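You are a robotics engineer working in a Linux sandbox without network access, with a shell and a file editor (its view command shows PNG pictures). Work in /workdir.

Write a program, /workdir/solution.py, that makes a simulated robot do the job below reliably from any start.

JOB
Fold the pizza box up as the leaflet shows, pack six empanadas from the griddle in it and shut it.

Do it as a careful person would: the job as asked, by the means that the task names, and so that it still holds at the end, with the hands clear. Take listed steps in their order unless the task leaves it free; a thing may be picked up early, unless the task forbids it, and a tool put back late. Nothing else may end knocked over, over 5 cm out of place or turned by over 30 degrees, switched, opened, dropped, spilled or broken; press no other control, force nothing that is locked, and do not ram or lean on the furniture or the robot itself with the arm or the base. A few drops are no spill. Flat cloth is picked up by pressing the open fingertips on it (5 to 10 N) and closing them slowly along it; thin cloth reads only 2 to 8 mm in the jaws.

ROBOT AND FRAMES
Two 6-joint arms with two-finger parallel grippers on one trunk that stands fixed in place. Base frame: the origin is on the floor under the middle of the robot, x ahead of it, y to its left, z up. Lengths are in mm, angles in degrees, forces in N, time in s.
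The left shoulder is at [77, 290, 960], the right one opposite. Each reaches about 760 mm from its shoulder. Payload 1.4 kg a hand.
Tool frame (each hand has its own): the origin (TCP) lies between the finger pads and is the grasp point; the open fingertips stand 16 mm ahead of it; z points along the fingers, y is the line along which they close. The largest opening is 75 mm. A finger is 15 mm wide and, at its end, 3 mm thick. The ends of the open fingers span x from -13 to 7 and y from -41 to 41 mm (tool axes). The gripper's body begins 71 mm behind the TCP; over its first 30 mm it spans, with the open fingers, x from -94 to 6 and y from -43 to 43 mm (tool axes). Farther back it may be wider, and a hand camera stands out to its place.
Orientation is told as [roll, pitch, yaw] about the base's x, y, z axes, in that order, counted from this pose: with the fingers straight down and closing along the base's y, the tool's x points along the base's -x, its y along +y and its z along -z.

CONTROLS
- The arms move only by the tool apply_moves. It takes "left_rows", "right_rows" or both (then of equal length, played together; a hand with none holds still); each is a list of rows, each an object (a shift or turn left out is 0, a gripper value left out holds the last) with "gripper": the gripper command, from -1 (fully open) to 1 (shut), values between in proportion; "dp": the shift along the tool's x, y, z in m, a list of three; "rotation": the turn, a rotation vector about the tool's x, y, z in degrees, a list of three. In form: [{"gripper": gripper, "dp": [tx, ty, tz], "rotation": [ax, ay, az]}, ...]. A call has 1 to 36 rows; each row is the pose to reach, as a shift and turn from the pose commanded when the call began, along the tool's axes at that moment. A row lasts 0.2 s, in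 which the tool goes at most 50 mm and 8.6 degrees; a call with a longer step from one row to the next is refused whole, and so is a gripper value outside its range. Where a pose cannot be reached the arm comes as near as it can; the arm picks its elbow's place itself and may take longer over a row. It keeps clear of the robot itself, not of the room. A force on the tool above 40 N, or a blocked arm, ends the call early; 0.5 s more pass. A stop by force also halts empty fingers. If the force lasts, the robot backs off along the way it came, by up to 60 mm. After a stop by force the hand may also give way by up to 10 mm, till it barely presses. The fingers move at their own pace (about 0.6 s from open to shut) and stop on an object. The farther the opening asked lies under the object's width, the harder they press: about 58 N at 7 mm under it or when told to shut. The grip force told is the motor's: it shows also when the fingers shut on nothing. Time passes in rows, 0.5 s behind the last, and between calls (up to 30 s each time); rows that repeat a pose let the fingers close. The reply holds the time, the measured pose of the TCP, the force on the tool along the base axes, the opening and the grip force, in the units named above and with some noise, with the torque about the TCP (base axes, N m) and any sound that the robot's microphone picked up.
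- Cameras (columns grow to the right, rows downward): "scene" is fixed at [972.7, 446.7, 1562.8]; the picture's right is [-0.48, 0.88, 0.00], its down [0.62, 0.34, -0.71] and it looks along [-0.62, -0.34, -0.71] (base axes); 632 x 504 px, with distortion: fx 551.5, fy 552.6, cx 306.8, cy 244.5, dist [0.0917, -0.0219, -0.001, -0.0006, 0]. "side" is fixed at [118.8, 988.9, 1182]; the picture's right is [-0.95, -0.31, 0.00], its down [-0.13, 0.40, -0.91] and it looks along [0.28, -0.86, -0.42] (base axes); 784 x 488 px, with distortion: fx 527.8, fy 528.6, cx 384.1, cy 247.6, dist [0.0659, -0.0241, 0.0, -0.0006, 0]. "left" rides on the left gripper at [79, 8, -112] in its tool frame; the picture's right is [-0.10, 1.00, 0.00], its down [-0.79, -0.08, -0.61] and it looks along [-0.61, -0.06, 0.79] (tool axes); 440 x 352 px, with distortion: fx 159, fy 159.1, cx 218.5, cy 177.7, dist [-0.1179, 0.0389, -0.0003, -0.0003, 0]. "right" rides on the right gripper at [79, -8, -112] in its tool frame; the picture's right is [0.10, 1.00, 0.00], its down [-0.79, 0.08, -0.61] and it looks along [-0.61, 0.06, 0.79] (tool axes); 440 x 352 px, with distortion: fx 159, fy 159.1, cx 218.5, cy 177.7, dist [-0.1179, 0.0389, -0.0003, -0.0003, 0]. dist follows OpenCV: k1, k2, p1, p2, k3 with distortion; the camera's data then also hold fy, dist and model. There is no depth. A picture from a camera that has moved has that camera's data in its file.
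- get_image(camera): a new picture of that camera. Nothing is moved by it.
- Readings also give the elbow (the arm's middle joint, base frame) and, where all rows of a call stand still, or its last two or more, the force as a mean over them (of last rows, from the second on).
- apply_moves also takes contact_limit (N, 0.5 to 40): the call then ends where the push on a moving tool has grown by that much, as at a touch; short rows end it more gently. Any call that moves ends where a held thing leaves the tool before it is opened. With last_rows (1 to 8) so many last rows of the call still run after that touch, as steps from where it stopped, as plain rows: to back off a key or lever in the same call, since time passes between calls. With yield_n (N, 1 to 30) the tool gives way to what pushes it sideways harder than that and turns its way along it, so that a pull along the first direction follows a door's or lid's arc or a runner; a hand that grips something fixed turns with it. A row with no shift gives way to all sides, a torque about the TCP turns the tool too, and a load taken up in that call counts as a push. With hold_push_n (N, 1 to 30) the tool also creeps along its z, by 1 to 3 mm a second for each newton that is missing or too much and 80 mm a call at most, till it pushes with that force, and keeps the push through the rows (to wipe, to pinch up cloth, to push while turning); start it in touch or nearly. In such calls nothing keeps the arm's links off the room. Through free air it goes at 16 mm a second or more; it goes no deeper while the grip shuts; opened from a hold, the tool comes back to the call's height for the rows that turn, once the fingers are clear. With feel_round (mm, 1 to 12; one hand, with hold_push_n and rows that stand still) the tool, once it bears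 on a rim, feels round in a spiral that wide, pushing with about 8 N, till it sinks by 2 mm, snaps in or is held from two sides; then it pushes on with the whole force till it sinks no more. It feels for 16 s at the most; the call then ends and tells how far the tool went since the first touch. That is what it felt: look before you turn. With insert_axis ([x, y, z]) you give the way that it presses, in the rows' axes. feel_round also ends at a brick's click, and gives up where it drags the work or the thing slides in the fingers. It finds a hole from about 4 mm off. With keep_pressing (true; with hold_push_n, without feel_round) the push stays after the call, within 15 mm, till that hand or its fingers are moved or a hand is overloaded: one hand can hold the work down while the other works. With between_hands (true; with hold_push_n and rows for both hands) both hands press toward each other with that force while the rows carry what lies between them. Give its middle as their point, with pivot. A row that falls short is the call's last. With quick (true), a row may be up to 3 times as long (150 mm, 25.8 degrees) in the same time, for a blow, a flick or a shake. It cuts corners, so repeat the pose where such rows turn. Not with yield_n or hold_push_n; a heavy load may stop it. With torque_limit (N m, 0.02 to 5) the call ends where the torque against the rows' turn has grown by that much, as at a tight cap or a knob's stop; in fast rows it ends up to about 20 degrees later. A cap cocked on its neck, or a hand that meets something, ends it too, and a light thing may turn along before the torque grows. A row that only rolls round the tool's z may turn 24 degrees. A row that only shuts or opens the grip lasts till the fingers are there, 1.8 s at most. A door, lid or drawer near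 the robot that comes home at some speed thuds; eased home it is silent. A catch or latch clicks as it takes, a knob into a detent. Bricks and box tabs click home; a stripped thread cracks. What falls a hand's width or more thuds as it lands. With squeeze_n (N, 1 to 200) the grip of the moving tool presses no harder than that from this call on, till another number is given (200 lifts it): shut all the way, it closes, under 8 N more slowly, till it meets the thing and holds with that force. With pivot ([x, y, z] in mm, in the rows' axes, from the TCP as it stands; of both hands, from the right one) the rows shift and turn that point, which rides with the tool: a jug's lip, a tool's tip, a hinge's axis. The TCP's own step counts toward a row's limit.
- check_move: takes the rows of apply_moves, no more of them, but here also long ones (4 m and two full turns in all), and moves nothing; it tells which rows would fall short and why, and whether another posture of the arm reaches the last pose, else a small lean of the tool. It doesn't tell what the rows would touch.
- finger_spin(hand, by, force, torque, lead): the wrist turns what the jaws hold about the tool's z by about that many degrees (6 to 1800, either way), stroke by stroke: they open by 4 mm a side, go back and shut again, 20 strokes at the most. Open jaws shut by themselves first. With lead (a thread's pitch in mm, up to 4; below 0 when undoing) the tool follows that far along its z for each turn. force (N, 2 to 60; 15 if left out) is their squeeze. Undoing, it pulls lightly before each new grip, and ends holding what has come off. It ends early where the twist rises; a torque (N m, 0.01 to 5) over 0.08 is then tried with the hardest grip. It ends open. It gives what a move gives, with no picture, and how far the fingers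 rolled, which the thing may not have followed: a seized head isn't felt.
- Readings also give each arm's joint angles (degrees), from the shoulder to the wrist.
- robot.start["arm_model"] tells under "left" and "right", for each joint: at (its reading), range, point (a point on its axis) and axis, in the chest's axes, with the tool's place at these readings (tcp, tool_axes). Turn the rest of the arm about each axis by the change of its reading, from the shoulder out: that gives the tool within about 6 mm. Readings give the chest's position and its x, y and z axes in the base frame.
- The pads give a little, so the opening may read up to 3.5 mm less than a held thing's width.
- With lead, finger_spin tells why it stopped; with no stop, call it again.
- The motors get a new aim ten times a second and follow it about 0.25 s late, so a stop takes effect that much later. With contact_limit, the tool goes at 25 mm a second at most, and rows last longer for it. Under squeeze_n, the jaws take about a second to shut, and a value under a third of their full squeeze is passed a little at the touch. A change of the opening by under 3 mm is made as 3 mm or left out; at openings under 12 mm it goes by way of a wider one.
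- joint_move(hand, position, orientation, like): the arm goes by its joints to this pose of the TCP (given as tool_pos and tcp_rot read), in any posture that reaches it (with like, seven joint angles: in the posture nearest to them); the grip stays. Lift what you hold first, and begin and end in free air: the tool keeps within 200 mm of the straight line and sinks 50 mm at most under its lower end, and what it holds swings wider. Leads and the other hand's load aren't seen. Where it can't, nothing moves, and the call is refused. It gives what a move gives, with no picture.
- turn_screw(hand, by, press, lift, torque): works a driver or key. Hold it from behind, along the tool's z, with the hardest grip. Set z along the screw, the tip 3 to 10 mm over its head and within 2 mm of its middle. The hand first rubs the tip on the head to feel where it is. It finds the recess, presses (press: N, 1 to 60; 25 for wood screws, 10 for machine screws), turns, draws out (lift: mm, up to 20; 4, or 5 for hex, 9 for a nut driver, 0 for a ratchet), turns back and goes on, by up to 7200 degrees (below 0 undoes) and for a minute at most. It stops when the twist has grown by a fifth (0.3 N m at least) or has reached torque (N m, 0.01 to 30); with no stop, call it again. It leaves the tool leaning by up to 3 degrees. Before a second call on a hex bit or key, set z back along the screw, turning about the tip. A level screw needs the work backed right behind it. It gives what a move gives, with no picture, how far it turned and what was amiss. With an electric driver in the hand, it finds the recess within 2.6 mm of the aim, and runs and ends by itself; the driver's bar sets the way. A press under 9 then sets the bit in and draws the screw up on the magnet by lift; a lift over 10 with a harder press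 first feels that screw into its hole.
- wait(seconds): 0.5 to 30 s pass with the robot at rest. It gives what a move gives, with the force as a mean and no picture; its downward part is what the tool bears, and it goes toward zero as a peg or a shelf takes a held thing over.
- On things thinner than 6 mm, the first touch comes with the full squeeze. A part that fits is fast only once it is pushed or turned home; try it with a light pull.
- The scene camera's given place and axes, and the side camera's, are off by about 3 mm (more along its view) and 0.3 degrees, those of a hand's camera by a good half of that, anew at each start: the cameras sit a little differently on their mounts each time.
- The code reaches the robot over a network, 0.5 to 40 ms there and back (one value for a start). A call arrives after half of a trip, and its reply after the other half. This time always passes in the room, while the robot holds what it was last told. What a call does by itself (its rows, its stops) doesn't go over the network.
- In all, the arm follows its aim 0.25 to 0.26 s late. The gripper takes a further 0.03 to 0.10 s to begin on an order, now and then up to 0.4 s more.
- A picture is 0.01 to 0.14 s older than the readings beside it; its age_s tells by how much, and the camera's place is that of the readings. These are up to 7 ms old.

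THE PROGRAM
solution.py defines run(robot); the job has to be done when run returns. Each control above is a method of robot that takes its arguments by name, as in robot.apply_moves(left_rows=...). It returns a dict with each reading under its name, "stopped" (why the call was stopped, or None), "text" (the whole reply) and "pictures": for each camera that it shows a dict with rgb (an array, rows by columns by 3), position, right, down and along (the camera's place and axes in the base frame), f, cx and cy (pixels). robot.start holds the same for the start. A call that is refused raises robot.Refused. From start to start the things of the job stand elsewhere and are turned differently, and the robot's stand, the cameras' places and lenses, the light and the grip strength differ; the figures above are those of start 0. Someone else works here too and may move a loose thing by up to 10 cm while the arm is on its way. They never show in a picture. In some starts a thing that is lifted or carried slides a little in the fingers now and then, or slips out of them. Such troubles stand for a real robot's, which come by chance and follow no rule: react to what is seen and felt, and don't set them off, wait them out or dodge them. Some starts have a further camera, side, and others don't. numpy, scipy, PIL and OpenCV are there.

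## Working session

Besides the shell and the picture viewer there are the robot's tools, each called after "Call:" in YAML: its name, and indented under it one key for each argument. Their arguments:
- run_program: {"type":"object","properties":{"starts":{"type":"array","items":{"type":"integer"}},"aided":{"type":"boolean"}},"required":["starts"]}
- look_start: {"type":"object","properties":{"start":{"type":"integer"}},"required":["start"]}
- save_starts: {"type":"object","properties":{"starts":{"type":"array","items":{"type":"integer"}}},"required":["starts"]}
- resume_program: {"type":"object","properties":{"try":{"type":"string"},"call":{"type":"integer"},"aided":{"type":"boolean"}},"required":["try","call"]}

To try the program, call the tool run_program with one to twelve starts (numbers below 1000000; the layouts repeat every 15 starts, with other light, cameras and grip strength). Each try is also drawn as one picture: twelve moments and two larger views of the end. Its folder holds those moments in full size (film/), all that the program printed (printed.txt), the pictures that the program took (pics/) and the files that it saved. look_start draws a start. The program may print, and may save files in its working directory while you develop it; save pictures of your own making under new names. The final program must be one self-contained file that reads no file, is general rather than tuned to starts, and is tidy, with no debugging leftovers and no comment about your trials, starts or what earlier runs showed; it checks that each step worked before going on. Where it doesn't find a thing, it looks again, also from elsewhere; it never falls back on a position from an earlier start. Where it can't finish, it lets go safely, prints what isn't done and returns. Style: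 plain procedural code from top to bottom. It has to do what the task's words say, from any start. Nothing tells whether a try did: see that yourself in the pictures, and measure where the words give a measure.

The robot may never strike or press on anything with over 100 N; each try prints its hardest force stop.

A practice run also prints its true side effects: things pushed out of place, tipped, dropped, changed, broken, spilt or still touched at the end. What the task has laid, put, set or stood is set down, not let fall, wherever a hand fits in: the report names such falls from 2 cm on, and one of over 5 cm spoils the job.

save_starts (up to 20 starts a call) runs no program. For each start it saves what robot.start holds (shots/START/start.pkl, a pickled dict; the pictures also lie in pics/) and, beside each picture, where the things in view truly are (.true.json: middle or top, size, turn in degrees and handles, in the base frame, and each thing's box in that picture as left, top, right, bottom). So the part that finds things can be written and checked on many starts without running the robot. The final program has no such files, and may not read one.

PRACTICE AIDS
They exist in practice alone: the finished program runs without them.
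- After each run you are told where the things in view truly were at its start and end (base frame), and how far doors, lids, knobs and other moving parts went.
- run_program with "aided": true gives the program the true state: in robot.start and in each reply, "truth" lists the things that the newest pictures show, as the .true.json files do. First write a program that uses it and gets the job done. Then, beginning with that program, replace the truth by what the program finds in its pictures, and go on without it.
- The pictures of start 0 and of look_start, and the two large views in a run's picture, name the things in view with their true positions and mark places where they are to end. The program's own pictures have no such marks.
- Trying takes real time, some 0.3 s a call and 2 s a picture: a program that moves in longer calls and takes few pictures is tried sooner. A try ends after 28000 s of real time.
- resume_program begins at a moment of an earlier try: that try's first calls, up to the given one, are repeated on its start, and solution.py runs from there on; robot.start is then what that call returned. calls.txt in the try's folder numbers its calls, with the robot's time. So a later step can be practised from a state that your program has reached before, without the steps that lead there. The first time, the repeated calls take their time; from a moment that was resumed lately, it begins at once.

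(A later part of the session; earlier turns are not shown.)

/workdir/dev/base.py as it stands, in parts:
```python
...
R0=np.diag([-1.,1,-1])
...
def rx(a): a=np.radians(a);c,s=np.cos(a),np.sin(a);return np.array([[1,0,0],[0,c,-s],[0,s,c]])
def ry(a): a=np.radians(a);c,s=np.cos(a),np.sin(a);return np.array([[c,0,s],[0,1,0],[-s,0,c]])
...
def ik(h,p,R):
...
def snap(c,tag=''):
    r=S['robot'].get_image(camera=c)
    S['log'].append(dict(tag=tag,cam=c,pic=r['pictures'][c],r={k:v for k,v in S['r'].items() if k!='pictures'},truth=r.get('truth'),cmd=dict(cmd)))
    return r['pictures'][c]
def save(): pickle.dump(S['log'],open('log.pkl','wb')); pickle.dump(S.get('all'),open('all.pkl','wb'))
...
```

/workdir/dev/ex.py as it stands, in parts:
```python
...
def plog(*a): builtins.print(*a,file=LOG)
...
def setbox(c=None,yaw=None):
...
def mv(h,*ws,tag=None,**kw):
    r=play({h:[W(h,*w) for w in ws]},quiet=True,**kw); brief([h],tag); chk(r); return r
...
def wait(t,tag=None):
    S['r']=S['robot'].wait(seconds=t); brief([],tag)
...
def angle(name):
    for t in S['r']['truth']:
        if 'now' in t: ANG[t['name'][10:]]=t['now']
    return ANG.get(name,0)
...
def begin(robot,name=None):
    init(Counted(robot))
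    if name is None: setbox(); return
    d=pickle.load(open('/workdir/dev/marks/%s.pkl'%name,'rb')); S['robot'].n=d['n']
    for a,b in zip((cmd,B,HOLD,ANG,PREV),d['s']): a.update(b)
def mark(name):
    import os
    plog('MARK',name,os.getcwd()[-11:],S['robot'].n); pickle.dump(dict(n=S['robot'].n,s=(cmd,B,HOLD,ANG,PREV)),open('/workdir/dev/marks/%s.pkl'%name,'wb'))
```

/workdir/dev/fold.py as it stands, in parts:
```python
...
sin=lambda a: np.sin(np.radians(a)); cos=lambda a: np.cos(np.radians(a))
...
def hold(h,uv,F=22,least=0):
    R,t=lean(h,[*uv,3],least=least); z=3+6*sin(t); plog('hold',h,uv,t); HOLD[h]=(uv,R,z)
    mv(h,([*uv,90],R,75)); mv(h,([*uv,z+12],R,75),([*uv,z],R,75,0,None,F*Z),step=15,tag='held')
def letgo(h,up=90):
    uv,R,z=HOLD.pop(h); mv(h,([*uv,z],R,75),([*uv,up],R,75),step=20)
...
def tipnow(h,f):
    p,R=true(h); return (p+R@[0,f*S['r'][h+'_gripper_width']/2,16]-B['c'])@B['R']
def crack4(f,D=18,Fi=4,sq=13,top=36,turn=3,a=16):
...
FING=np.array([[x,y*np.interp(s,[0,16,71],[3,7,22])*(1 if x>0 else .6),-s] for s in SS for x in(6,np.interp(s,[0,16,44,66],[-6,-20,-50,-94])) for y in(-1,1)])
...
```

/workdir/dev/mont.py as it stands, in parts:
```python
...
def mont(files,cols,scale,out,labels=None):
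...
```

```bash
cd /workdir; cat dev/fold.py dev/clear.py
```

```text
from ex import *
Z=np.array([0,0,-1.])
def G(w): return 1-w/37.5
sin=lambda a: np.sin(np.radians(a)); cos=lambda a: np.cos(np.radians(a))
def shift(h,at,d,psi=0):
    at=np.array([*at,3.]); d=np.array([*d,0.]); R=ori(psi); n=d/np.linalg.norm(d)
    mv(h,(at+[0,0,70],R,75),(at+[0,0,10],R,75),(at,R,75,0,None,8*Z),step=15)
    mv(h,(at+d,R,75,0,None,8*Z+5*n),step=10)
    mv(h,(at+d,R,75,0,None,8*Z),(at+d+[0,0,70],R,75),step=15); snap(h); wait(.5); setbox()
class Flap:
    def __init__(s,h,hinge,psi,name,L,pitch=0,flip=1):
        s.h,s.name,s.L=h,name,L; s.e=np.array([*hinge,0.]); s.d=rz(psi)@[0,1,0]; s.o=flip
        s.O=lambda a: ori(psi,a,pitch)@rz(0 if flip>0 else 180); s.zt=6*abs(sin(pitch))
    def P(s,x,z): return s.e+x*s.d+[0,0,z+s.zt]
def crack(f,D=22,sq=16,top=24,turn=5):
    h,O,o,L=f.h,f.O,f.o,f.L; x=L*cos(angle(f.name))+4
    mv(h,(f.P(x-75,70),O(0),75,-o),squeeze_n=sq)
    mv(h,(f.P(x-75,14),O(-2.3),75,-o),(f.P(x-75,2),O(-2.3),75,-o,None,D*Z,2*Z),step=12)
    mv(h,(f.P(x-75,2),O(-2.3),70,-o,0.0,D*Z,2*Z),tag='close')
    w=S['r'][h+'_gripper_width']
    mv(h,(f.P(x-75,2),O(top),w-2,-o,0.,D*Z),turn=turn,tag='crack')
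    mv(h,(f.P(x-75,2),O(top),75,-o,None,5*Z),(f.P(x-75,8),O(0),75,-o),(f.P(x-75,70),O(0),75,-o),turn=8); snap(h); wait(.5,'rest'); setbox()
def grab(f,sq=30,al=42):
    h,O,o,L=f.h,f.O,f.o,f.L; t0=angle(f.name); s=min(28,L*sin(t0)-1); plog('--- grab',f.name,t0,s)
    X=lambda t: L*cos(t)+1.5*sin(t); Zt=lambda t: 1.5+L*sin(t)-1.5*cos(t)-s; Wd=lambda t: s*cos(t)/sin(t)+3/sin(t)
    mv(h,(f.P(X(t0)+5,70),O(0),75,o),squeeze_n=sq)
    mv(h,(f.P(X(t0)+5,max(Zt(t0),0)),O(-3),75,o,None,1*Z),step=15,tag='in')
    w0=min(70,Wd(t0)+2)
    mv(h,(f.P(X(t0),max(Zt(t0),0)),O(-3),w0,o,None,1*Z),(f.P(X(t0)-1,max(Zt(t0),0)),O(-3),w0,o,None,1*Z),step=3,tag='near')
    ts=t0+(90-t0)*np.linspace(0,1,9)[1:]**1.5; way=[(f.P(X(t),Zt(t)),O(0),Wd(t),o,G(Wd(t)-2) if t<80 else 1,2*Z) for t in ts]
    mv(h,*way[:3],tag='th%.0f'%ts[2]); mv(h,*way[3:6],tag='th%.0f'%ts[5]); mv(h,*way[6:],way[-1],tag='th90')
    r=L-s; T=lambda t,r=r: f.P(r*cos(t)+1.5*sin(t),1.5+r*sin(t)-1.5*cos(t))
    mv(h,*[(T(90+a),O(a),3,o,1,3*Z) for a in np.linspace(0,al,8)[1:]],tag='rolled',turn=8); snap(h)
    t=90+al; zt=T(t)[2]-f.zt; way=[]
    for a in np.linspace(al,np.degrees(np.arcsin((zt-7)/75)),6):
        way.append((T(t),O(a),min(75,(zt-7)/sin(a)),o,None,8*Z))
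    mv(h,*way,turn=8,tag='opened')
    way=[(T(x),O(np.degrees(np.arcsin(max(0,T(x)[2]-f.zt-7)/75))),75,o,None,12*Z) for x in np.linspace(t,178,7)[1:]]
    mv(h,*way,turn=8,tag='flat'); snap(h)
    mv(h,*[(T(x,r),O(12),75,o) for x in(150,120,100)],(f.P(40,r),O(5),75,o),(f.P(40,90),O(0),75,o),turn=8,step=15); snap(h); wait(.5,'rest'); setbox()
def foldup(f,goal=80):
    plog('=====',f.name)
    for i in range(5):
        a=angle(f.name)
        if a>goal: break
        crack(f) if a<13 else grab(f)
def lean(h,tip,psi=None,least=0,room=22):
    "hand pointing away from its shoulder, leaning no more than needed"
    p=B['c']+B['R']@np.array(tip,float); d=p-[60,-300*SG[h],0]
    az=np.degrees(np.arctan2(d[1],d[0])-np.arctan2(B['R'][1,0],B['R'][0,0]))
    for t in range(least,55,3):
        R=rz(az)@ry(-t)@rz(0 if psi is None else psi-az)@R0
        a,A=reading(h,p-B['R']@R@[0,0,16],B['R']@R); q=ik(h,a,A)
        if q[2]>25+room: break
    return R,t
def hold(h,uv,F=22,least=0):
    R,t=lean(h,[*uv,3],least=least); z=3+6*sin(t); plog('hold',h,uv,t); HOLD[h]=(uv,R,z)
    mv(h,([*uv,90],R,75)); mv(h,([*uv,z+12],R,75),([*uv,z],R,75,0,None,F*Z),step=15,tag='held')
def letgo(h,up=90):
    uv,R,z=HOLD.pop(h); mv(h,([*uv,z],R,75),([*uv,up],R,75),step=20)
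def arcfold(f,top=172,k=0.005):
    h,O,o,L=f.h,f.O,f.o,f.L; t0=angle(f.name); s0=min(18,L*sin(t0)-4); plog('--- arc',f.name,t0,s0)
    X=lambda t: L*cos(t)+1.5*sin(t); Ez=lambda t: 1.5+L*sin(t)-1.5*cos(t); r=L-18
    M=lambda t: k*min(t-t0,0.424*t+7)*1000
    T=lambda t: f.P(r*cos(t)+1.5*sin(t),1.5+r*sin(t)-1.5*cos(t)); N=lambda t: -f.d*sin(t)-Z*cos(t)
    mv(h,(f.P(X(t0)+9,70),O(0),75,o)); mv(h,(f.P(X(t0)+9,Ez(t0)-s0),O(0),75,o),step=20,tag='in')
    way=[(f.P(X(t0),Ez(t0)-s0),O(0),75,o,None,-3*f.d)]
    for t in np.arange(t0,90,8):
        s=np.interp(t,[50,90],[s0,18]); way.append((f.P(X(t),Ez(t)-s),O(0),75,o,None,-4*f.d-Z*np.interp(t,[50,80],[2,0])))
    mv(h,*way[:5],step=6,tag='a'); 
    if way[5:]: mv(h,*way[5:],step=8,tag='b')
    way=[(T(t),O(0),75,o,None,N(t)*M(t)/r) for t in np.linspace(95,top,9)]
    mv(h,*way[:4],tag='c'); mv(h,*way[4:7],tag='d'); mv(h,*way[7:],way[-1],tag='e'); snap(h)
    mv(h,*[(T(t),O(0),75,o) for t in(150,120,90)],(f.P(20,r+5),O(0),75,o),(f.P(20,90),O(0),75,o),step=15); snap(h); wait(.5,'rest'); setbox()
def foldup(f,top=172,k=0.005):
    plog('=====',f.name)
    for i in range(4):
        if angle(f.name)>13: break
        crack(f)
    arcfold(f,top,k)
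def crack2(f,a=8,D=16,F2=4,sq=11,top=33,turn=7):
    h,O,o,L=f.h,f.O,f.o,f.L; t0=angle(f.name); w=a+L*cos(t0)+6; r0=-np.degrees(3/w)
    plog('--- crack2',f.name,a,D,F2,sq,top,turn)
    mv(h,(f.P(-a,70),O(0),w,-o),squeeze_n=sq)
    mv(h,(f.P(-a,14),O(r0),w,-o),(f.P(-a,2),O(r0),w,-o,None,D*Z,F2*Z),step=12)
    mv(h,(f.P(-a,2),O(r0),w-6,-o,1,D*Z,F2*Z),tag='close')
    w=S['r'][h+'_gripper_width']
    mv(h,(f.P(-a,2),O(top),w-1,-o,1,D*Z),turn=turn,tag='crack')
    mv(h,(f.P(-a,2),O(top),75,-o,None,5*Z),(f.P(-a-12,8),O(top/2),75,-o),(f.P(-a-12,70),O(0),75,-o),turn=8); snap(h); wait(.5,'rest'); setbox()
FL=dict(RS=Flap('left',(101.5,40),-90,'right side',51.8),LS=Flap('left',(-101.5,60),90,'left side',51.8,flip=-1),
 RW=Flap('left',(97.1,255),-90,'right lid wing',44),LW=Flap('left',(-97.1,255),90,'left lid wing',44,flip=-1),LF=Flap('left',(0,346),0,'lid flap',44.3),
 IW=Flap('right',(0,-159.3),180,'inner wall',50.2,flip=-1))
def lift1(f,mode,P=8,lead=5,top=40,steps=(8,16,24,32,40)):
    h,L=f.h,f.L; plog('--- lift1',f.name,mode,P,lead); psi=np.degrees(np.arctan2(f.d[1],f.d[0]))-90
    O=(lambda a: ori(psi,a)@rz(90)@np.eye(3)) if mode=='x' else f.O
    if mode=='x' and (O(0)[:,0]@f.d)>0: O=lambda a: ori(psi,a)@rz(-90)
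    half=6 if mode=='x' else 3
    def T(t,dx=0,dz=0):
        a=t+lead; c=f.P(L*cos(t)+dx,L*sin(t)+dz); return c+half*(f.d*cos(a)-Z*sin(a))
    mv(h,(T(0,7,70),O(lead),0),squeeze_n=200); snap(h)
    mv(h,(T(0,7,12),O(lead),0),(T(0,7),O(lead),0,0,None,4*Z),step=12,tag='down')
    mv(h,(T(0),O(lead),0,0,None,4*Z-P*f.d),step=6,tag='push')
    t0=0
    for t1 in steps:
        mv(h,*[(T(t),O(t+lead),0,0,None,-P*(f.d*cos(t)-Z*sin(t))+min(2.5,t/6)*(-f.d*sin(t)-Z*cos(t))) for t in np.linspace(t0,t1,int((t1-t0)/4)+1)[1:]],tag='t%d'%t1); t0=t1
    mv(h,(T(t0,12),O(t0+lead),0),(T(t0,15,50),O(10),0)); snap(h); wait(.5,'rest'); setbox()
def crack3(f,D=16,F2=6,top=36,n=5,aend=8):
    h,O,o,L=f.h,f.O,f.o,f.L; t0=angle(f.name); plog('--- crack3',f.name,D,F2,top,n)
    x0=L*cos(t0); r0=-2.3
    mv(h,(f.P(x0+4-75,70),O(0),75,-o),squeeze_n=200)
    mv(h,(f.P(x0+4-75,14),O(r0),75,-o),(f.P(x0+4-75,2),O(r0),75,-o,None,D*Z,F2*Z),step=12)
    a0=min(67-x0,aend+12)
    mv(h,(f.P(-a0,2),O(r0),a0+x0,-o,G(a0+x0-1.5),D*Z,F2*Z),tag='close')
    way=[]
    for s in np.linspace(0,1,n+1)[1:]:
        t=top*s; a=a0+(aend-a0)*s; dx,dz=a+L*cos(t),L*sin(t); w=np.hypot(dx,dz)
        way.append((f.P(-a,2),O(r0+np.degrees(np.arctan2(dz,dx))),w,-o,G(w-1.5),(D+2)*Z))
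    mv(h,*way,turn=8.5,tag='crack'); R=way[-1][1]
    mv(h,(f.P(-a,2),R,75,-o,None,5*Z),(f.P(-a-12,8),O(15),75,-o),(f.P(-a-12,70),O(0),75,-o),turn=8); snap(h); wait(.5,'rest'); setbox()
def tipnow(h,f):
    p,R=true(h); return (p+R@[0,f*S['r'][h+'_gripper_width']/2,16]-B['c'])@B['R']
def crack4(f,D=18,Fi=4,sq=13,top=36,turn=3,a=16):
    h,O,o,L=f.h,f.O,f.o,f.L; t0=angle(f.name); plog('--- crack4',f.name,D,Fi,sq,top,turn,a)
    x0=L*cos(t0); w=min(75,a+x0+7); r0=-np.degrees(3/w); P=f.P(x0+7-w,3)
    mv(h,(P+[0,0,67],O(0),w,-o),squeeze_n=sq)
    mv(h,(P+[0,0,10],O(r0),w,-o),(P,O(r0),w,-o,None,3*Z,3*Z),step=12,tag='land')
    P=tipnow(h,-o)
    mv(h,(P,O(r0),w,-o,None,D*Z,3*Z-2*f.d),(P,O(r0),w-7,-o,1,D*Z,3*Z-Fi*f.d),tag='close')
    w=S['r'][h+'_gripper_width']; P=tipnow(h,-o); a=w-x0; way=[]
    for t in np.arange(turn,top+1,turn)*1.0:
        dx,dz=a+L*cos(max(t,t0)),L*sin(t)
        way.append((P,O(r0+np.degrees(np.arctan2(dz,dx))),np.hypot(dx,dz),-o,1,D*Z,-Fi*f.d))
    mv(h,*way,turn=8.5,tag='crack'); R=way[-1][1]
    mv(h,(P,R,75,-o,None,5*Z),(P-8*f.d+[0,0,6],O(15),75,-o),(P-8*f.d+[0,0,67],O(0),75,-o),turn=8); snap(h); wait(.5,'rest'); setbox()
def foldup(f,top=140,k=0.005):
    plog('=====',f.name)
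    for i in range(4):
        if angle(f.name)>9: break
        crack4(f,top=36)
    arcfold(f,top,k)
SS=np.linspace(0,66,23)
FING=np.array([[x,y*np.interp(s,[0,16,71],[3,7,22])*(1 if x>0 else .6),-s] for s in SS for x in(6,np.interp(s,[0,16,44,66],[-6,-20,-50,-94])) for y in(-1,1)])
def reachout(R,d,up):
    P=FING@R.T; return (P[P[:,2]<up]@d).max()
def ear(h,su,sv,R,top=140,r=40,zt=24):
    nm=('right' if su>0 else 'left'); sg=angle(nm+' side'); name=nm+(' back ear' if sv>0 else ' front ear'); plog('=====',name,sg)
    e=np.array([su*cos(sg),0,sin(sg)]); n=np.array([-su*sin(sg),0,cos(sg)]); v=np.array([0,sv,0.]); H=np.array([su*101.5,sv*98.2,1.5])+zt*e
    def T(t,gap=0):
        m=sin(t)*v-cos(t)*n; return H+r*(cos(t)*v+sin(t)*n)+m*(1.5+gap+reachout(R,-m,50-zt))
    m=lambda t: sin(t)*v-cos(t)*n
    t0=angle(name)
    mv(h,(T(t0,10)+[0,0,60],R,0),squeeze_n=200); mv(h,(T(t0,10),R,0),tag='in')
    ts=np.linspace(t0,top,15); way=[(T(t),R,0,0,None,-m(t)*(0.5+t/100)) for t in ts]
    mv(h,*way[:8],tag='half'); mv(h,*way[8:],way[-1],tag='top'); snap(h)
    mv(h,*[(T(t,2),R,0) for t in(120,100,80)],(T(70,8),R,0),(T(70,8)+[0,0,60],R,0)); snap(h); wait(.5,'rest'); setbox()
def recover(h,g=-1):
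    p,R=cmd[h]; play({h:[(p,R,g),(p,R,g),(p+[0,0,70],R,g)]},quiet=True); cmd[h]=pose(S['r'],h); snap(h); wait(.5,'recovered'); setbox()
def foldup(f,top=140,k=0.005):
    plog('=====',f.name)
    for i in range(4):
        if angle(f.name)>9: break
        try: crack4(f,top=36)
        except Far: recover(f.h)
    arcfold(f,top,k)
def grab2(f,al=0,D=6,sq=45):
    h,O,o,L=f.h,f.O,f.o,f.L; t0=angle(f.name); s=min(26,L*sin(t0)-1); plog('--- grab2',f.name,t0,s)
    X=lambda t: L*cos(t)+1.5*sin(t); Zt=lambda t: 1.5+L*sin(t)-1.5*cos(t)-s; Wd=lambda t: s*cos(t)/sin(t)+3/sin(t)
    w0=min(75,Wd(t0)+18); low=Zt(t0)<4; r0=-2.3*low
    mv(h,(f.P(X(t0)+8,70),O(0),w0,o),squeeze_n=sq)
    mv(h,(f.P(X(t0)+8,Zt(t0)+10),O(r0),w0,o),(f.P(X(t0)+8,Zt(t0)),O(r0),w0,o,None,low*3*Z),step=15,tag='in')
    ts=np.degrees(np.arctan2(s,np.linspace(s/np.tan(np.radians(t0)),0,11)))
    way=[(f.P(X(t),Zt(t)),O(0),Wd(t),o,G(Wd(t)-3) if t<89 else 1,(D if low else 2)*Z) for t in ts]
    mv(h,*way[:6],tag='th%.0f'%ts[5]); mv(h,*way[6:],way[-1],tag='th90')
    r=L-s; T=lambda t,r=r: f.P(r*cos(t)+1.5*sin(t),1.5+r*sin(t)-1.5*cos(t))
    if al:
        way=[(T(90+a),O(a),3,o,1,3*Z) for a in np.linspace(0,al,8)]
        mv(h,*way[1:],tag='rolled',turn=8); mv(h,*way[-2::-1],tag='back',turn=8)
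    mv(h,(f.P(10,r),O(0),60),(f.P(12,r),O(0),60),(f.P(20,75),O(0),60),step=20); snap(h); wait(.5,'rest'); setbox()
def foldup(f,al=45):
    plog('=====',f.name)
    for i in range(7):
        a=angle(f.name)
        if a>60: break
        try: crack4(f) if a<9 else grab2(f,al*(a>28))
        except Far: recover(f.h)
FL['IW']=Flap('left',(0,-159.3),180,'inner wall',50.2,flip=-1)
from base import *
import re
from scipy.optimize import least_squares
HP=np.array([[-80,30,-75],[-80,-30,-75],[-5,30,-80],[-5,-30,-80],[-44,0,-120],[-44,0,-166],[79,0,-112],[30,0,-130],[-10,0,-10],[-35,0,-45.]]); HI_=[0,0,0,0,1,1,2,3,4,4]
def balls(h,p,R):
    p,R,sh,el,wr,W,A,Bm=fk(h,ik(h,p,R),True)
    return np.r_[p+HP@R.T,[W+70*Bm[:,0],W+35*Bm[:,0],wr],[wr+(el-wr)*s for s in(.2,.4,.6,.8,1)]]
KIND=np.array(HI_+[5,5,6]+[7]*5)
RAD=np.array([25,45,25,12,25,40,45,40.])
def gap(a,b,r=RAD): r=r[KIND]; return (np.linalg.norm(a[...,:,None,:]-b[...,None,:,:],axis=-1)-r[:,None]-r).min((-1,-2))
def shelf(P,r=RAD,y=(155,855,790)):
    d=np.stack([P[...,0]-y[0],P[...,2]-y[1],y[2]-P[...,2],abs(P[...,1])-440],-1)
    return (np.linalg.norm(np.maximum(d,0),axis=-1)+np.minimum(d.max(-1),0)-r[KIND]).min(-1)
if __name__=='__main__':
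    O=pickle.load(open('../runs/035_start6/chk.pkl','rb')); A=[];Sh=[];SN=[]
    for W,t in O:
        m=[(int(k),w) for k,w in re.findall(r'\(row (\d+): ([^;]*);',t)]
        k,w=min(m) if m else (32,'')
        if k==1: continue
        mid=lambda h:balls(h,(W[h][k-2][0]+W[h][min(k-1,30)][0])/2,W[h][0][1])
        if len(W)==2:
            if 'other arm' in w: A.append([mid('left'),mid('right')])
        else: (Sh if 'body' in w else SN).append(mid('left'))
    A,Sh,SN=map(np.array,(A,Sh,SN))
    res=lambda z: np.r_[gap(A[:,0],A[:,1],z[:8]),shelf(Sh,z[:8],z[8:]),np.minimum(shelf(SN,z[:8],z[8:]),0),(z-np.r_[RAD,155,855,790])*.1]
    z=least_squares(res,np.r_[RAD,155,855,790],loss='soft_l1',f_scale=4).x
    print(z.round(),np.percentile(gap(A[:,0],A[:,1],z[:8]),[2,16,50,84,98]),np.percentile(shelf(Sh,z[:8],z[8:]),[2,16,50,84,98]))
```

```bash
cd /workdir; cat dev/cal6.py dev/pnp.py dev/geo.py dev/mont.py dev/top.py; cat lg; ls runs/040_start6 runs/040_start6/pics; ./lg 40 220
```

```text
from base import *
from scipy.optimize import least_squares
def grav(h,q):
    p,R,sh,el,wr,W,A,B=fk(h,q,True); ms=[((sh+el)/2,1.3),((el+wr)/2,1.0),((wr+W)/2,0.8),(W+R@[0,0,70],0.9)]
    return np.array([sum(np.cross(c-o,[0,0,-m*9.81e-3])@ax for c,m in ms[k:]) for o,ax,k in((sh,A[:,1],0),(el,A[:,1],1),(wr,A[:,1],2),(W,B[:,0]*SG[h],3))])
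def model(h,pt,Rt,x):
    q=ik(h,pt,Rt); q2=q+x[:6]; q2[1:5]+=grav(h,q)*x[6:10]
    p,R=fk(h,q2); p=p+R@x[10:13]; R=R@Rot.from_rotvec(x[13:16],degrees=True).as_matrix()
    Q=Rot.from_rotvec(x[19:22],degrees=True).as_matrix(); return Q@(p-[400,150,743])+[400,150,743]+x[16:19],Q@R
def fitmodel(D,h):
    dd=[d for d in D if d['h']==h]
    def res(x):
        o=[]
        for d in dd:
            p,R=model(h,d['pt'],d['Rt'],x); o.append(np.r_[p-d['ph'],4*Rot.from_matrix(R@d['Rh'].T).as_rotvec(degrees=True)])
        return np.r_[np.ravel(o),x*0.2]
    return least_squares(res,np.zeros(22)).x
if __name__=='__main__':
    D=pickle.load(open('../runs/003_start6/cal.pkl','rb'))
    pickle.dump({h:fitmodel(D,h) for h in('left','right')},open('x6.pkl','wb'))
else:
    X=pickle.load(open('/workdir/dev/x6.pkl','rb'))
    def true(h,r=None): return model(h,*pose(r or S['r'],h),X[h])
    def reading(h,p,R):
        a,A=np.array(p,float),R
        for _ in range(3):
            b,B=model(h,a,A,X[h]); a=a+p-b; A=R@B.T@A
        return a,A
import numpy as np,cv2,pickle,sys
from base import *
from geo import project,boxpose
from scipy.optimize import least_squares
HALF=[(0,390.3),(81,390.3),(92,348),(98.5,348),(98.5,341),(141,324),(141,207),(133,190),(125,178),(114,166),(104,159.5),(104.5,158.5),(141.5,158.5),(151.5,138),(151.5,99),(153.3,98),(153.3,-98),(151.5,-99),(151.5,-138),(141.5,-158.5),(104.5,-158.5),(101.5,-153),(99.5,-154),(96.5,-209.5),(73,-209.5),(72,-212.5),(40,-212.5),(39,-209.5),(0,-209.5)]
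POLY=np.array(HALF+[(-u,v) for u,v in HALF[-2:0:-1]],float)
def samples(step=5):
    P=[];N=[];I=[]
    for i,(a,b) in enumerate(zip(POLY,np.roll(POLY,-1,0))):
        L=np.linalg.norm(b-a)
        if L<12: continue
        t=(b-a)/L
        for s in np.linspace(3,L-3,int(L/step)): P.append(a+t*s);N.append([-t[1],t[0]]);I.append(i)
    return np.array(P),np.array(N),np.array(I)
SP,SN,SI=samples()
def camRT(c): return np.array(c['position']),np.c_[c['right'],c['down'],c['along']]
def withRT(c,p,R): d=dict(c);d.update(position=p,right=R[:,0],down=R[:,1],along=R[:,2]);return d
def fit(cam,c,yaw,ranges=(25,18,10,6,4,3,3),dbg=None):
    Rb=rz(np.degrees(yaw)); P=np.c_[SP,0*SI+0.]@Rb.T+[c[0],c[1],743]; Q=P+np.c_[SN,0*SI]@Rb.T; T=P+np.c_[SN[:,1],-SN[:,0],0*SI]@Rb.T
    im=cam['rgb'].astype(np.float32); p,R=camRT(cam); U,_,Vt=np.linalg.svd(R);R=U@Vt
    p0,Rs=p,R
    for rg in ranges:
        cc=withRT(cam,p,R); a=project(cc,P); t=project(cc,T)-a; t/=np.linalg.norm(t,axis=1)[:,None]; n=np.c_[-t[:,1],t[:,0]]; n*=np.sign(((project(cc,Q)-a)*n).sum(1))[:,None]
        s=np.arange(-rg-4,rg+4.01,0.5); g=(a[:,None]+n[:,None]*s[None,:,None]).astype(np.float32)
        pr=cv2.remap(im,g[...,0],g[...,1],cv2.INTER_LINEAR)
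        B=pr[...,2]; wood=(pr[...,0]-B)/(pr[...,0]+10)
        gr=B[:,6:-10]-B[:,10:-6]
        ok=(wood[:,16:]>0.33)&(wood[:,:-16]<0.28)&(B[:,:-16]>70)
        sc=np.where(ok,gr,0); k=sc.argmax(1); i=np.arange(len(k)); v=(sc[i,k]>15)&(k>0)&(k<sc.shape[1]-1)&((P-p)@R[:,2]>20)&(a>2).all(1)&(a<np.array(im.shape[1::-1])-3).all(1)
        k=np.clip(k,1,sc.shape[1]-2); den=gr[i,k-1]-2*gr[i,k]+gr[i,k+1]
        off=s[8:-8][k]+0.5*np.clip(0.5*(gr[i,k-1]-gr[i,k+1])/np.where(abs(den)<1e-6,1,den),-1,1)
        m=(a+n*off[:,None])[v]; nn=n[v]
        def res(x):
            c2=withRT(cam,p0+x[:3],Rot.from_rotvec(x[3:6]/100).as_matrix()@Rs)
            return np.r_[((project(c2,P[v])-m)*nn).sum(1)+x[6],x[:3]/20*rg/6,x[3:6]/10*rg/6,x[6]*3]
        x0=np.r_[p-p0,Rot.from_matrix(R@Rs.T).as_rotvec()*100,0]
        o=least_squares(res,x0,loss='cauchy',f_scale=max(0.4,rg/8)); p=p0+o.x[:3];R=Rot.from_rotvec(o.x[3:6]/100).as_matrix()@Rs
    e=o.fun[:-7]; cov=np.linalg.inv(o.jac.T@o.jac)*0.3**2
    if dbg is not None:
        d=cv2.resize(cam['rgb'][...,::-1],None,fx=2,fy=2); 
        for q in project(withRT(cam,p,R),P[(P-p)@R[:,2]>20]): cv2.circle(d,tuple(np.clip(q*2+1,-9,2000).astype(int)),1,(0,0,255),-1)
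        for q in m: cv2.circle(d,tuple((q*2+1).astype(int)),1,(255,0,0),-1)
        dbg.append(d)
    return p,R,v.sum(),np.median(abs(e)),cov,o.x[6],(SI[v],e)
def handpose(l,p,R):
    pc,Rc=camRT(l['pic']); pt,Rt=pose(l['r'],l['cam']); U,_,Vt=np.linalg.svd(Rc);Rc=U@Vt
    D=R@Rc.T; return p+D@(pt-pc),D@Rt
if __name__=='__main__':
    L=pickle.load(open(sys.argv[1]+'/log.pkl','rb')); out=[];dbg=[]
    c,yaw=boxpose([t for l in L for t in l['truth']])
    for l in L:
        if l['tag']!='cal': continue
        h=l['cam'];p,R,n,e,cov,b,_=fit(l['pic'],c,yaw,dbg=dbg); pt,Rt=pose(l['r'],h); ph,Rh=handpose(l,p,R)
        q=joints(l['r'],h); qt=ik(h,ph,Rh)
        print(h[0],n,'%.2f %.2f'%(e,b),np.sqrt(np.diag(cov))[:3].max().round(1),'dp',ph-pt,'dr',np.degrees(Rot.from_matrix(Rh@Rt.T).as_rotvec()),'q',q.round(0),'dq',qt-q if qt is not None else None)
        out.append(dict(h=h,q=q,pt=pt,Rt=Rt,ph=ph,Rh=Rh,n=n,e=e,cov=cov,cmd=l['cmd'][h],F=l['r'][h+'_wrist_force']))
    pickle.dump(out,open(sys.argv[1]+'/cal.pkl','wb'))
    from mont import mont
    mont(dbg[::4],4,0.5,'/workdir/dev/out/a.png')
import json,pickle,numpy as np,cv2,collections
def project(cam,P):
    P=np.asarray(P,float); d=P-np.array(cam['position'])
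    z=d@np.array(cam['along']); x=d@np.array(cam['right'])/z; y=d@np.array(cam['down'])/z
    k1,k2,p1,p2,k3=cam['dist']; r2=x*x+y*y; k=1+k1*r2+k2*r2*r2+k3*r2**3
    xd=x*k+2*p1*x*y+p2*(r2+2*x*x); yd=y*k+p1*(r2+2*y*y)+2*p2*x*y
    return np.stack([cam['f']*xd+cam['cx'],cam['fy']*yd+cam['cy']],-1)
def truth(i):
    seen={}
    for c in ['scene','side','left','right']:
        for t in json.load(open(f'/workdir/shots/{i}/pics/000_{c}.true.json'))['things']:
            seen[(t['name'],tuple(t.get('centre',t.get('top'))))]=t
    return list(seen.values())
def boxpose(T):
    b=[t for t in T if t['name']=='pizza box'][0]
    c=np.array(b['centre']); yaw=np.radians(b['yaw'])
    # refine
    angs=[]
    for t in T:
        if t['name'] in('pizza box front wall','pizza box wall top','pizza box inner wall'):
            d=c-np.array(t['centre']); angs.append((np.arctan2(d[1],d[0])-np.pi/2,np.hypot(d[0],d[1])**2))
        if t['name'] in('pizza box back wall','pizza box lid','pizza box lid flap'):
            d=np.array(t['centre'])-c; angs.append((np.arctan2(d[1],d[0])-np.pi/2,np.hypot(d[0],d[1])**2))
    if angs:
        a=np.array(angs); yaw=np.average(a[:,0],weights=a[:,1])
    return c,yaw
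if __name__=='__main__':
    acc=collections.defaultdict(list)
    ims=[]
    for i in range(15):
        T=truth(i); c,yaw=boxpose(T)
        R=np.array([[np.cos(yaw),-np.sin(yaw),0],[np.sin(yaw),np.cos(yaw),0],[0,0,1]])
        for t in T:
            if 'pivot' in t:
                acc[t['name']].append(np.r_[(np.array(t['centre'])-c)@R,(np.array(t['pivot'])-c)@R,np.array(t['axis'])@R,(np.array(t['handles'][0])-c)@R if 'handles' in t else [0,0,0]])
        d=pickle.load(open(f'/workdir/shots/{i}/start.pkl','rb'))
        for cn in ['scene','side']:
            cam=d['pictures'][cn]
            u,v=np.meshgrid(np.arange(-200,200,0.5),np.arange(450,-250,-0.5))
            P=c+np.stack([u,v,0*u+1.5],-1)@R.T
            px=project(cam,P).astype(np.float32)
            ims.append(cv2.remap(cam['rgb'][...,::-1],px[...,0],px[...,1],cv2.INTER_CUBIC))
    np.set_printoptions(precision=1,suppress=True,linewidth=200)
    for k,v in acc.items(): print(k,len(v),np.mean(v,0))
    np.save('/workdir/dev/out/rect.npy',np.array(ims))
    from mont import mont
    mont(ims,10,0.22,'/workdir/dev/out/a.png',list(range(30)))
import sys,cv2,numpy as np
def mont(files,cols,scale,out,labels=None):
    ims=[]
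    for i,f in enumerate(files):
        im=cv2.imread(f) if isinstance(f,str) else f
        im=cv2.resize(im,None,fx=scale,fy=scale,interpolation=cv2.INTER_AREA if scale<1 else cv2.INTER_CUBIC)
        lab=labels[i] if labels else (f.split('/')[-1] if isinstance(f,str) else '')
        cv2.putText(im,str(lab),(3,14),0,0.5,(0,0,0),3);cv2.putText(im,str(lab),(3,14),0,0.5,(0,255,255),1)
        ims.append(im)
    h=max(i.shape[0] for i in ims);w=max(i.shape[1] for i in ims)
    rows=(len(ims)+cols-1)//cols
    o=np.zeros((rows*h,cols*w,3),np.uint8)
    for i,im in enumerate(ims):
        r,c=divmod(i,cols);o[r*h:r*h+im.shape[0],c*w:c*w+im.shape[1]]=im
    cv2.imwrite(out,o)
if __name__=='__main__':
    mont(sys.argv[4:],int(sys.argv[2]),float(sys.argv[3]),sys.argv[1])
from geo import *
from mont import mont
ims=[]
for i in range(15):
    T=truth(i); c,yaw=boxpose(T)
    d=pickle.load(open(f'/workdir/shots/{i}/start.pkl','rb'))
    s=3.0
    Y,X=np.meshgrid(np.arange(700,-500,-s),np.arange(900,-60,-s))
    P=np.stack([X,Y,0*X+741],-1); cam=d['pictures']['scene']
    px=project(cam,P).astype(np.float32)
    im=cv2.remap(cam['rgb'][...,::-1],px[...,0],px[...,1],cv2.INTER_LINEAR)
    f=lambda x,y:(int((700-y)/s),int((900-x)/s))
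    for y in(300,-300): cv2.circle(im,f(60,y),int(510/s),(255,255,0),1); cv2.circle(im,f(60,y),3,(0,0,255),-1)
    cv2.line(im,f(200,400),f(200,-400),(0,255,0),1)
    ims.append(im)
    g=([t for t in T if t['name']=='griddle']+[dict(centre=[0,0,0],yaw=0)])[0]; R=np.array([[np.cos(yaw),-np.sin(yaw)],[np.sin(yaw),np.cos(yaw)]])
    print(i,c[:2],round(np.degrees(yaw)),'griddle',g['centre'][:2],g['yaw'],((np.array(g['centre'][:2])-c[:2])@R).round(),'side' in d['pictures'])
mont(ims,4,1.0,'/workdir/dev/out/a.png',list(range(15)))
#!/bin/bash
d=$(ls -d /workdir/runs/*/ | tail -1); echo $d; cut -c1-${2:-190} $d/log.txt | tail -${1:-60}
runs/040_start6:
all.pkl
calls.txt
film
film.png
log.pkl
log.txt
pics
printed.txt
solution.py

runs/040_start6/pics:
069_left.json
069_left.png
072_left.json
072_left.png
079_left.json
079_left.png
081_left.json
081_left.png
/workdir/runs/040_start6/
hold right (0, -145) 15
held: r [  12 -182    3][ -30 -120    3] F[  1   1 -23] w75/0.1 
===== right back ear 66.1
in: l [138 135  17] F[-28   4  -3] w0/23.7 
half: l [ 86 124  32] F[-14   1   1] w0/23.0 box=405,156,743/7/1 RBE=54 FW=1 BW=-1 RS=82
top: l [85 87 40] F[17 -8  1] w0/22.8 RBE=130 RS=73
rest: box=405,156,742/7/0 FW=0 RBE=66 BW=0 RS=67
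===== left back ear 64.4
in: l [-168  140    7] F[ 5 -4 -8] w0/23.5 box=405,156,741/7/0 LBE=-2 LS=48
half: l [-88 127  36] F[ 2 -2  1] w0/23.6 LBE=58 LS=80
top: l [-91  72  38] F[ 0 -1 -1] w0/23.2 box=405,156,742/7/0 LBE=142 LS=60
rest: LBE=72
MARK be /040_start6 67
--- crack4 inner wall 18 4 13 36 3 16
MARGIN left [   0. -143.   70.] [37.2 78.  13.8 90.7 90.6 44.7]
```

View /workdir/start0/pics/000_scene.png

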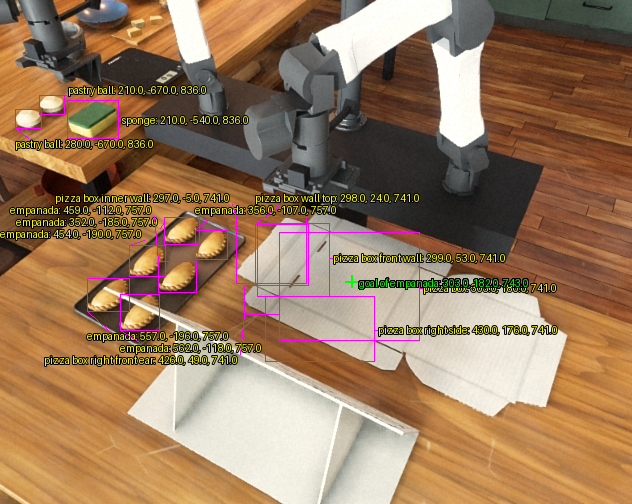

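```bash
cd /workdir; ls runs/040_start6/film; python3 -c "
import sys; sys.path.insert(0,'dev')
from mont import mont
import glob
f=sorted(glob.glob('runs/040_start6/film/*'))[-1:]+sorted(glob.glob('runs/040_start6/pics/*.png'))[-1:]
mont(f,2,1.0,'dev/out/a.png')"
```

```text
00_0s.png
01_12s.png
02_17s.png
03_28s.png
04_39s.png
05_50s.png
06_56s.png
07_67s.png
08_80s.png
09_93s.png
10_98s.png
11_106s.png
```

View /workdir/dev/out/a.png

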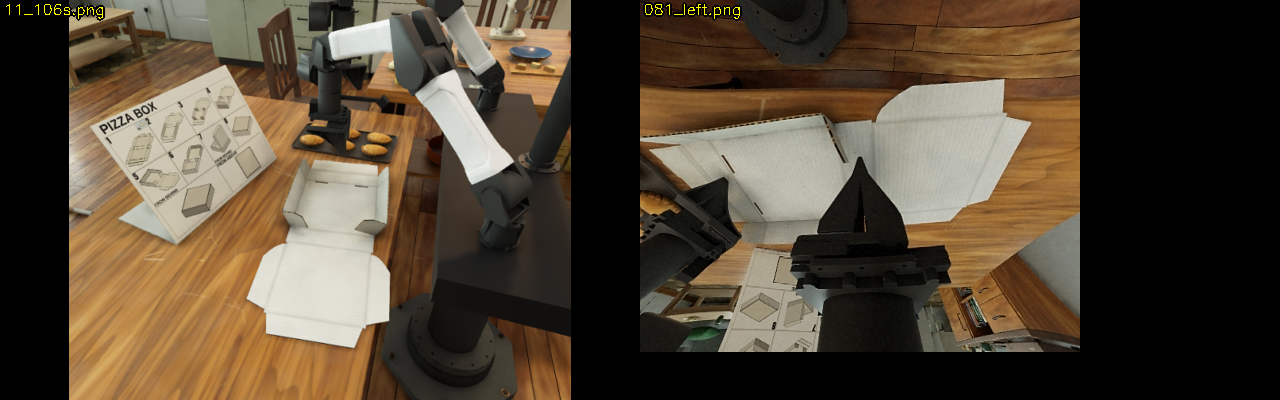

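```bash
cd /workdir; cat > dev/front.py <<'EOF'
from fold import *
def outside(P0,R,org,axes,ext,mh):
    for s in np.arange(-25,70,1.):
        q=(P0+s*mh+FING@R.T-org)@axes.T
        if not((q[:,0]>ext[0])&(q[:,0]<ext[1])&(q[:,1]>ext[2])&(q[:,1]<ext[3])&(q[:,2]<1.5)).any(): break
    return P0+s*mh
def ear2(h,su,sv,R,top=135,r=38,zt=26):
    nm=('right' if su>0 else 'left'); sg=angle(nm+' side'); name=nm+(' back ear' if sv>0 else ' front ear'); plog('=====',name,sg)
    e=np.array([su*cos(sg),0,sin(sg)]); n=np.array([-su*sin(sg),0,cos(sg)]); v=np.array([0,sv,0.]); H=np.array([su*101.5,sv*98.2,1.5])
    m=lambda t: sin(t)*v-cos(t)*n
    def T(t,gap=0):
        b=cos(t)*v+sin(t)*n; mh=m(t)*[1,1,0]; mh/=np.linalg.norm(mh)
        return outside(H+zt*e+r*b,R,H,np.array([e,b,m(t)]),(0,51,0,61),mh)+gap*mh
    t0=angle(name)
    mv(h,(T(t0,12)+[0,0,65],R,0),squeeze_n=200); mv(h,(T(t0,12),R,0),tag='in')
    ts=np.linspace(t0,top,15); way=[(T(t),R,0,0,None,-m(t)*(0.5+t/100)) for t in ts]
    mv(h,*way[:8],tag='half'); mv(h,*way[8:],way[-1],way[-1],tag='top'); snap(h)
    mv(h,*[(T(t,2),R,0) for t in(120,100,80)],(T(65,8),R,0),(T(65,8)+[0,0,65],R,0)); snap(h); wait(.5,'rest'); setbox()
EOF
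cat > dev/t.py <<'EOF'
from base import *
for bx,by in((405,156),(400,200),(400,120)):
  for pitch in(0,-15,-25,-35):
    o=[]
    for roll in(0,20,30,40):
        R=rx(-roll)@ry(pitch)@R0; tip=np.array([bx,by-143,743.]); p=tip-R@[0,33,16]
        q=ik('right',p,R); o.append(q[2:5].round())
    print(bx,by,pitch,*o)
EOF
cd dev; python3 t.py
```

```text
405 156 0 [67. 54. 90.] [ 14.  94. 105.] [ 14. 101. 111.] [ 14. 108. 116.]
405 156 -15 [89. 32. 99.] [ 62.  61. 115.] [ 37.  81. 121.] [ 14. 101. 127.]
405 156 -25 [101.  18. 107.] [ 77.  46. 121.] [ 60.  63. 128.] [ 30.  86. 134.]
405 156 -35 [111.   4. 114.] [ 90.  31. 128.] [ 76.  47. 135.] [ 58.  65. 140.]
400 200 0 [54. 60. 90.] [ 14.  95. 104.] [ 14. 102. 110.] [ 14. 109. 115.]
400 200 -15 [ 79.  37. 100.] [ 40.  73. 114.] [ 14.  94. 120.] [ 14. 103. 125.]
400 200 -25 [ 91.  24. 108.] [ 61.  56. 122.] [ 31.  80. 127.] [ 14.  97. 133.]
400 200 -35 [101.  11. 116.] [ 75.  41. 129.] [ 57.  60. 135.] [ 14.  91. 140.]
400 120 0 [78. 48. 90.] [ 50.  75. 105.] [ 14. 100. 112.] [ 14. 107. 118.]
400 120 -15 [98. 27. 99.] [ 76.  52. 115.] [ 60.  68. 122.] [ 34.  89. 127.]
400 120 -25 [110.  13. 105.] [ 89.  38. 121.] [ 76.  53. 128.] [ 59.  70. 134.]
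400 120 -35 [119.  -2. 113.] [101.  24. 128.] [ 89.  38. 135.] [ 75.  53. 141.]
```

```bash
cd /workdir/dev; sed -i 's/np.arange(700,-500,-s)/np.arange(800,-500,-s)/; s/(700-y)/(800-y)/; s/s=3.0/s=3.4/' top.py; python3 top.py
```

```text
0 [303. 180.] -2 griddle [0, 0] 0 [-297. -190.] True
1 [460.  87.] 1 griddle [0, 0] 0 [-462.  -76.] True
2 [396.  88.] 26 griddle [348.0, -255.0] -85.0 [-196. -286.] True
3 [389. 212.] -5 griddle [468.0, -162.0] -96.0 [ 114. -365.] True
4 [331. 161.] 59 griddle [0, 0] 0 [-310.  199.] True
5 [398. 165.] -5 griddle [430.0, -197.0] 66.0 [  61. -358.] True
6 [408. 156.] 8 griddle [461.0, -168.0] -91.0 [   5. -328.] True
7 [421. 233.] -3 griddle [455.0, -211.0] 25.0 [  60. -441.] True
8 [334. 128.] 19 griddle [0, 0] 0 [-357.  -14.] True
9 [411. 106.] -20 griddle [0, 0] 0 [-349. -242.] True
10 [428. 163.] -3 griddle [0, 0] 0 [-420. -183.] True
11 [351. 110.] 27 griddle [398.0, -234.0] 73.0 [-116. -327.] True
12 [374. 173.] -11 griddle [382.0, -151.0] -89.0 [  69. -317.] True
13 [534. 131.] 20 griddle [504.0, -248.0] -88.0 [-160. -345.] True
14 [398. 209.] 14 griddle [537.0, -183.0] -107.0 [  39. -414.] True
```

View /workdir/dev/out/a.png

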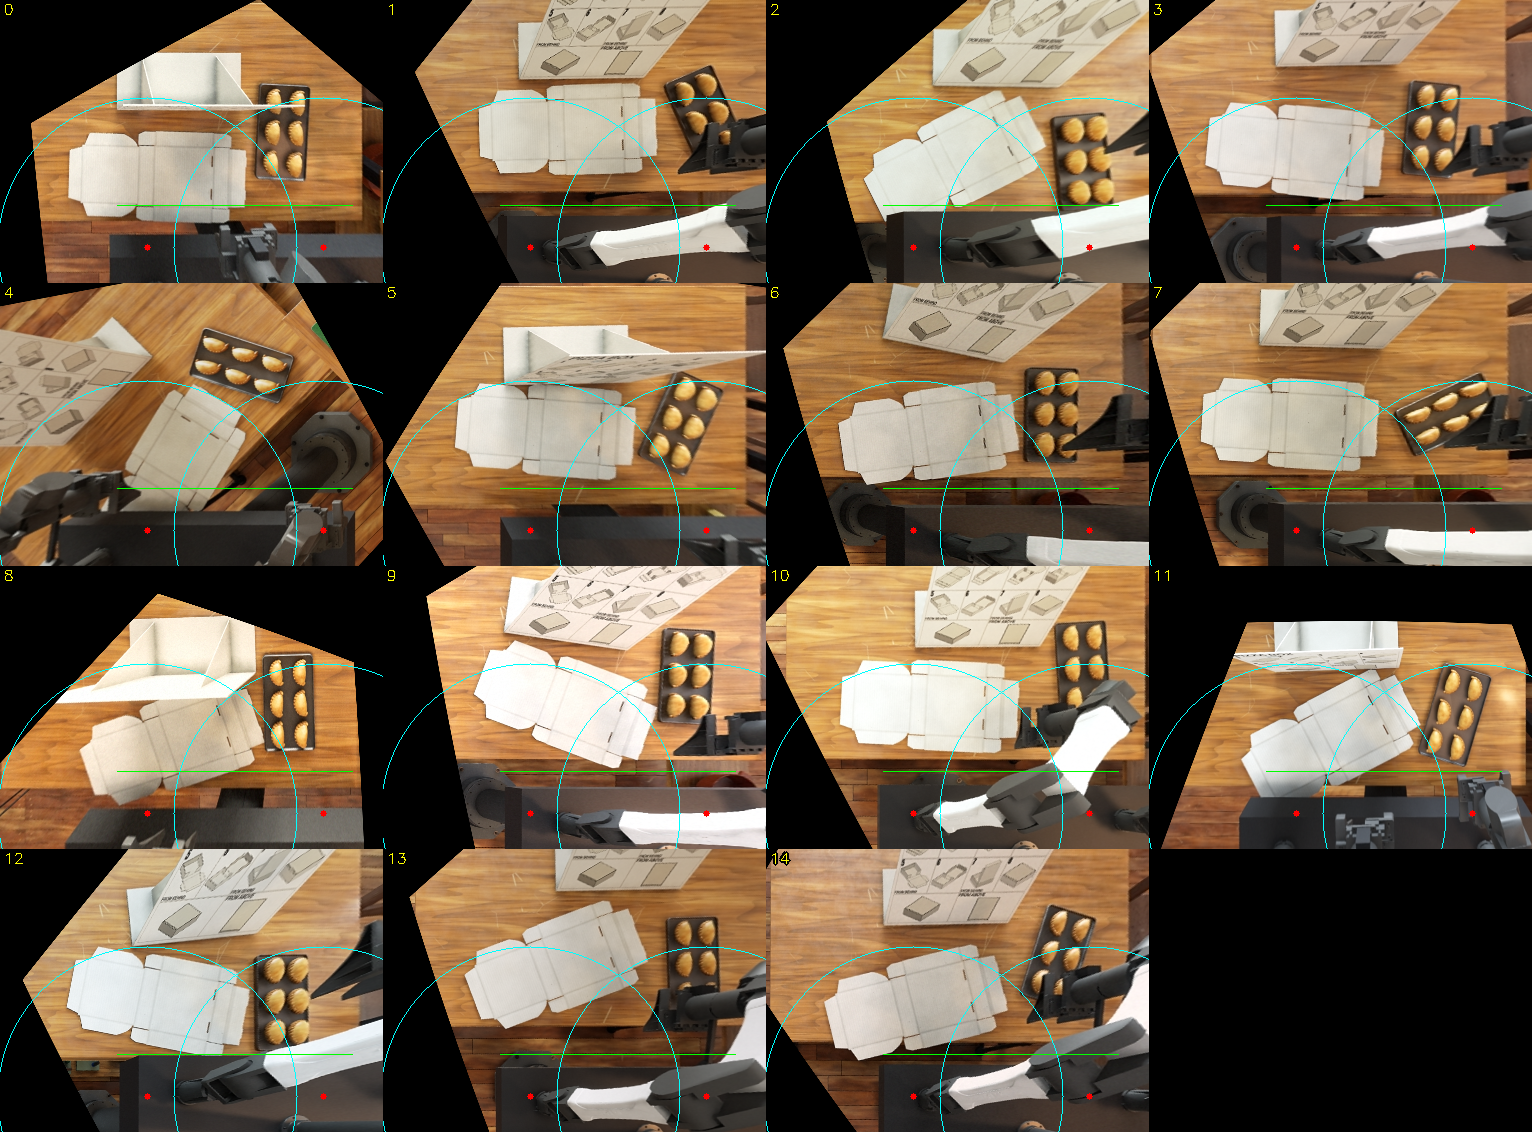

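```bash
cd /workdir; cat >> dev/front.py <<'EOF'
def place(h,x,y,yaw,at=(0,20),D=8):
    at=np.array([*at,3.])
    for i in range(3):
        d=(np.array([x,y,740])-B['c'])@B['R']; a=yaw-np.degrees(np.arctan2(B['R'][1,0],B['R'][0,0])); plog('place',d,a)
        if np.linalg.norm(d)<8 and abs(a)<3: break
        R=ori(0); e=d+rz(a)@at; n=(e-at)/np.linalg.norm(e-at)
        mv(h,(at+[0,0,80],R,75),(at+[0,0,10],R,75),(at,R,75,0,None,D*Z),step=20)
        mv(h,(at,R,75,0,None,D*Z+.5*D*n),(e,ori(a),75,0,None,D*Z+.5*D*n),step=8)
        p=tipnow(h,0); mv(h,(p,ori(a),75,0,None,D*Z),(p+[0,0,80],ori(a),75),step=15); snap(h); wait(.5,'placed'); setbox()
EOF
cat > solution.py <<'EOF'
import sys; sys.path.insert(0,'/workdir/dev')
from front import *
def run(robot):
    begin(robot,'be'); h='left'
    try:
        mv(h,([0,20,120],ori(0),75))
        place(h,392,210,0); mark('pl')
        hold('left',(0,60),least=12)
        for su in(1,-1):
            ear2('right',su,-1,ori(90,0,-35))
        mv('right',([0,-400,200],ori(30),75)); letgo('left'); mark('fe')
        mv(h,([0,-120,110],FL['IW'].O(0),75))
        crack4(FL['IW'],top=48); mark('iw')
    except Far: pass
    save()
EOF
```

```text
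(no output)
```

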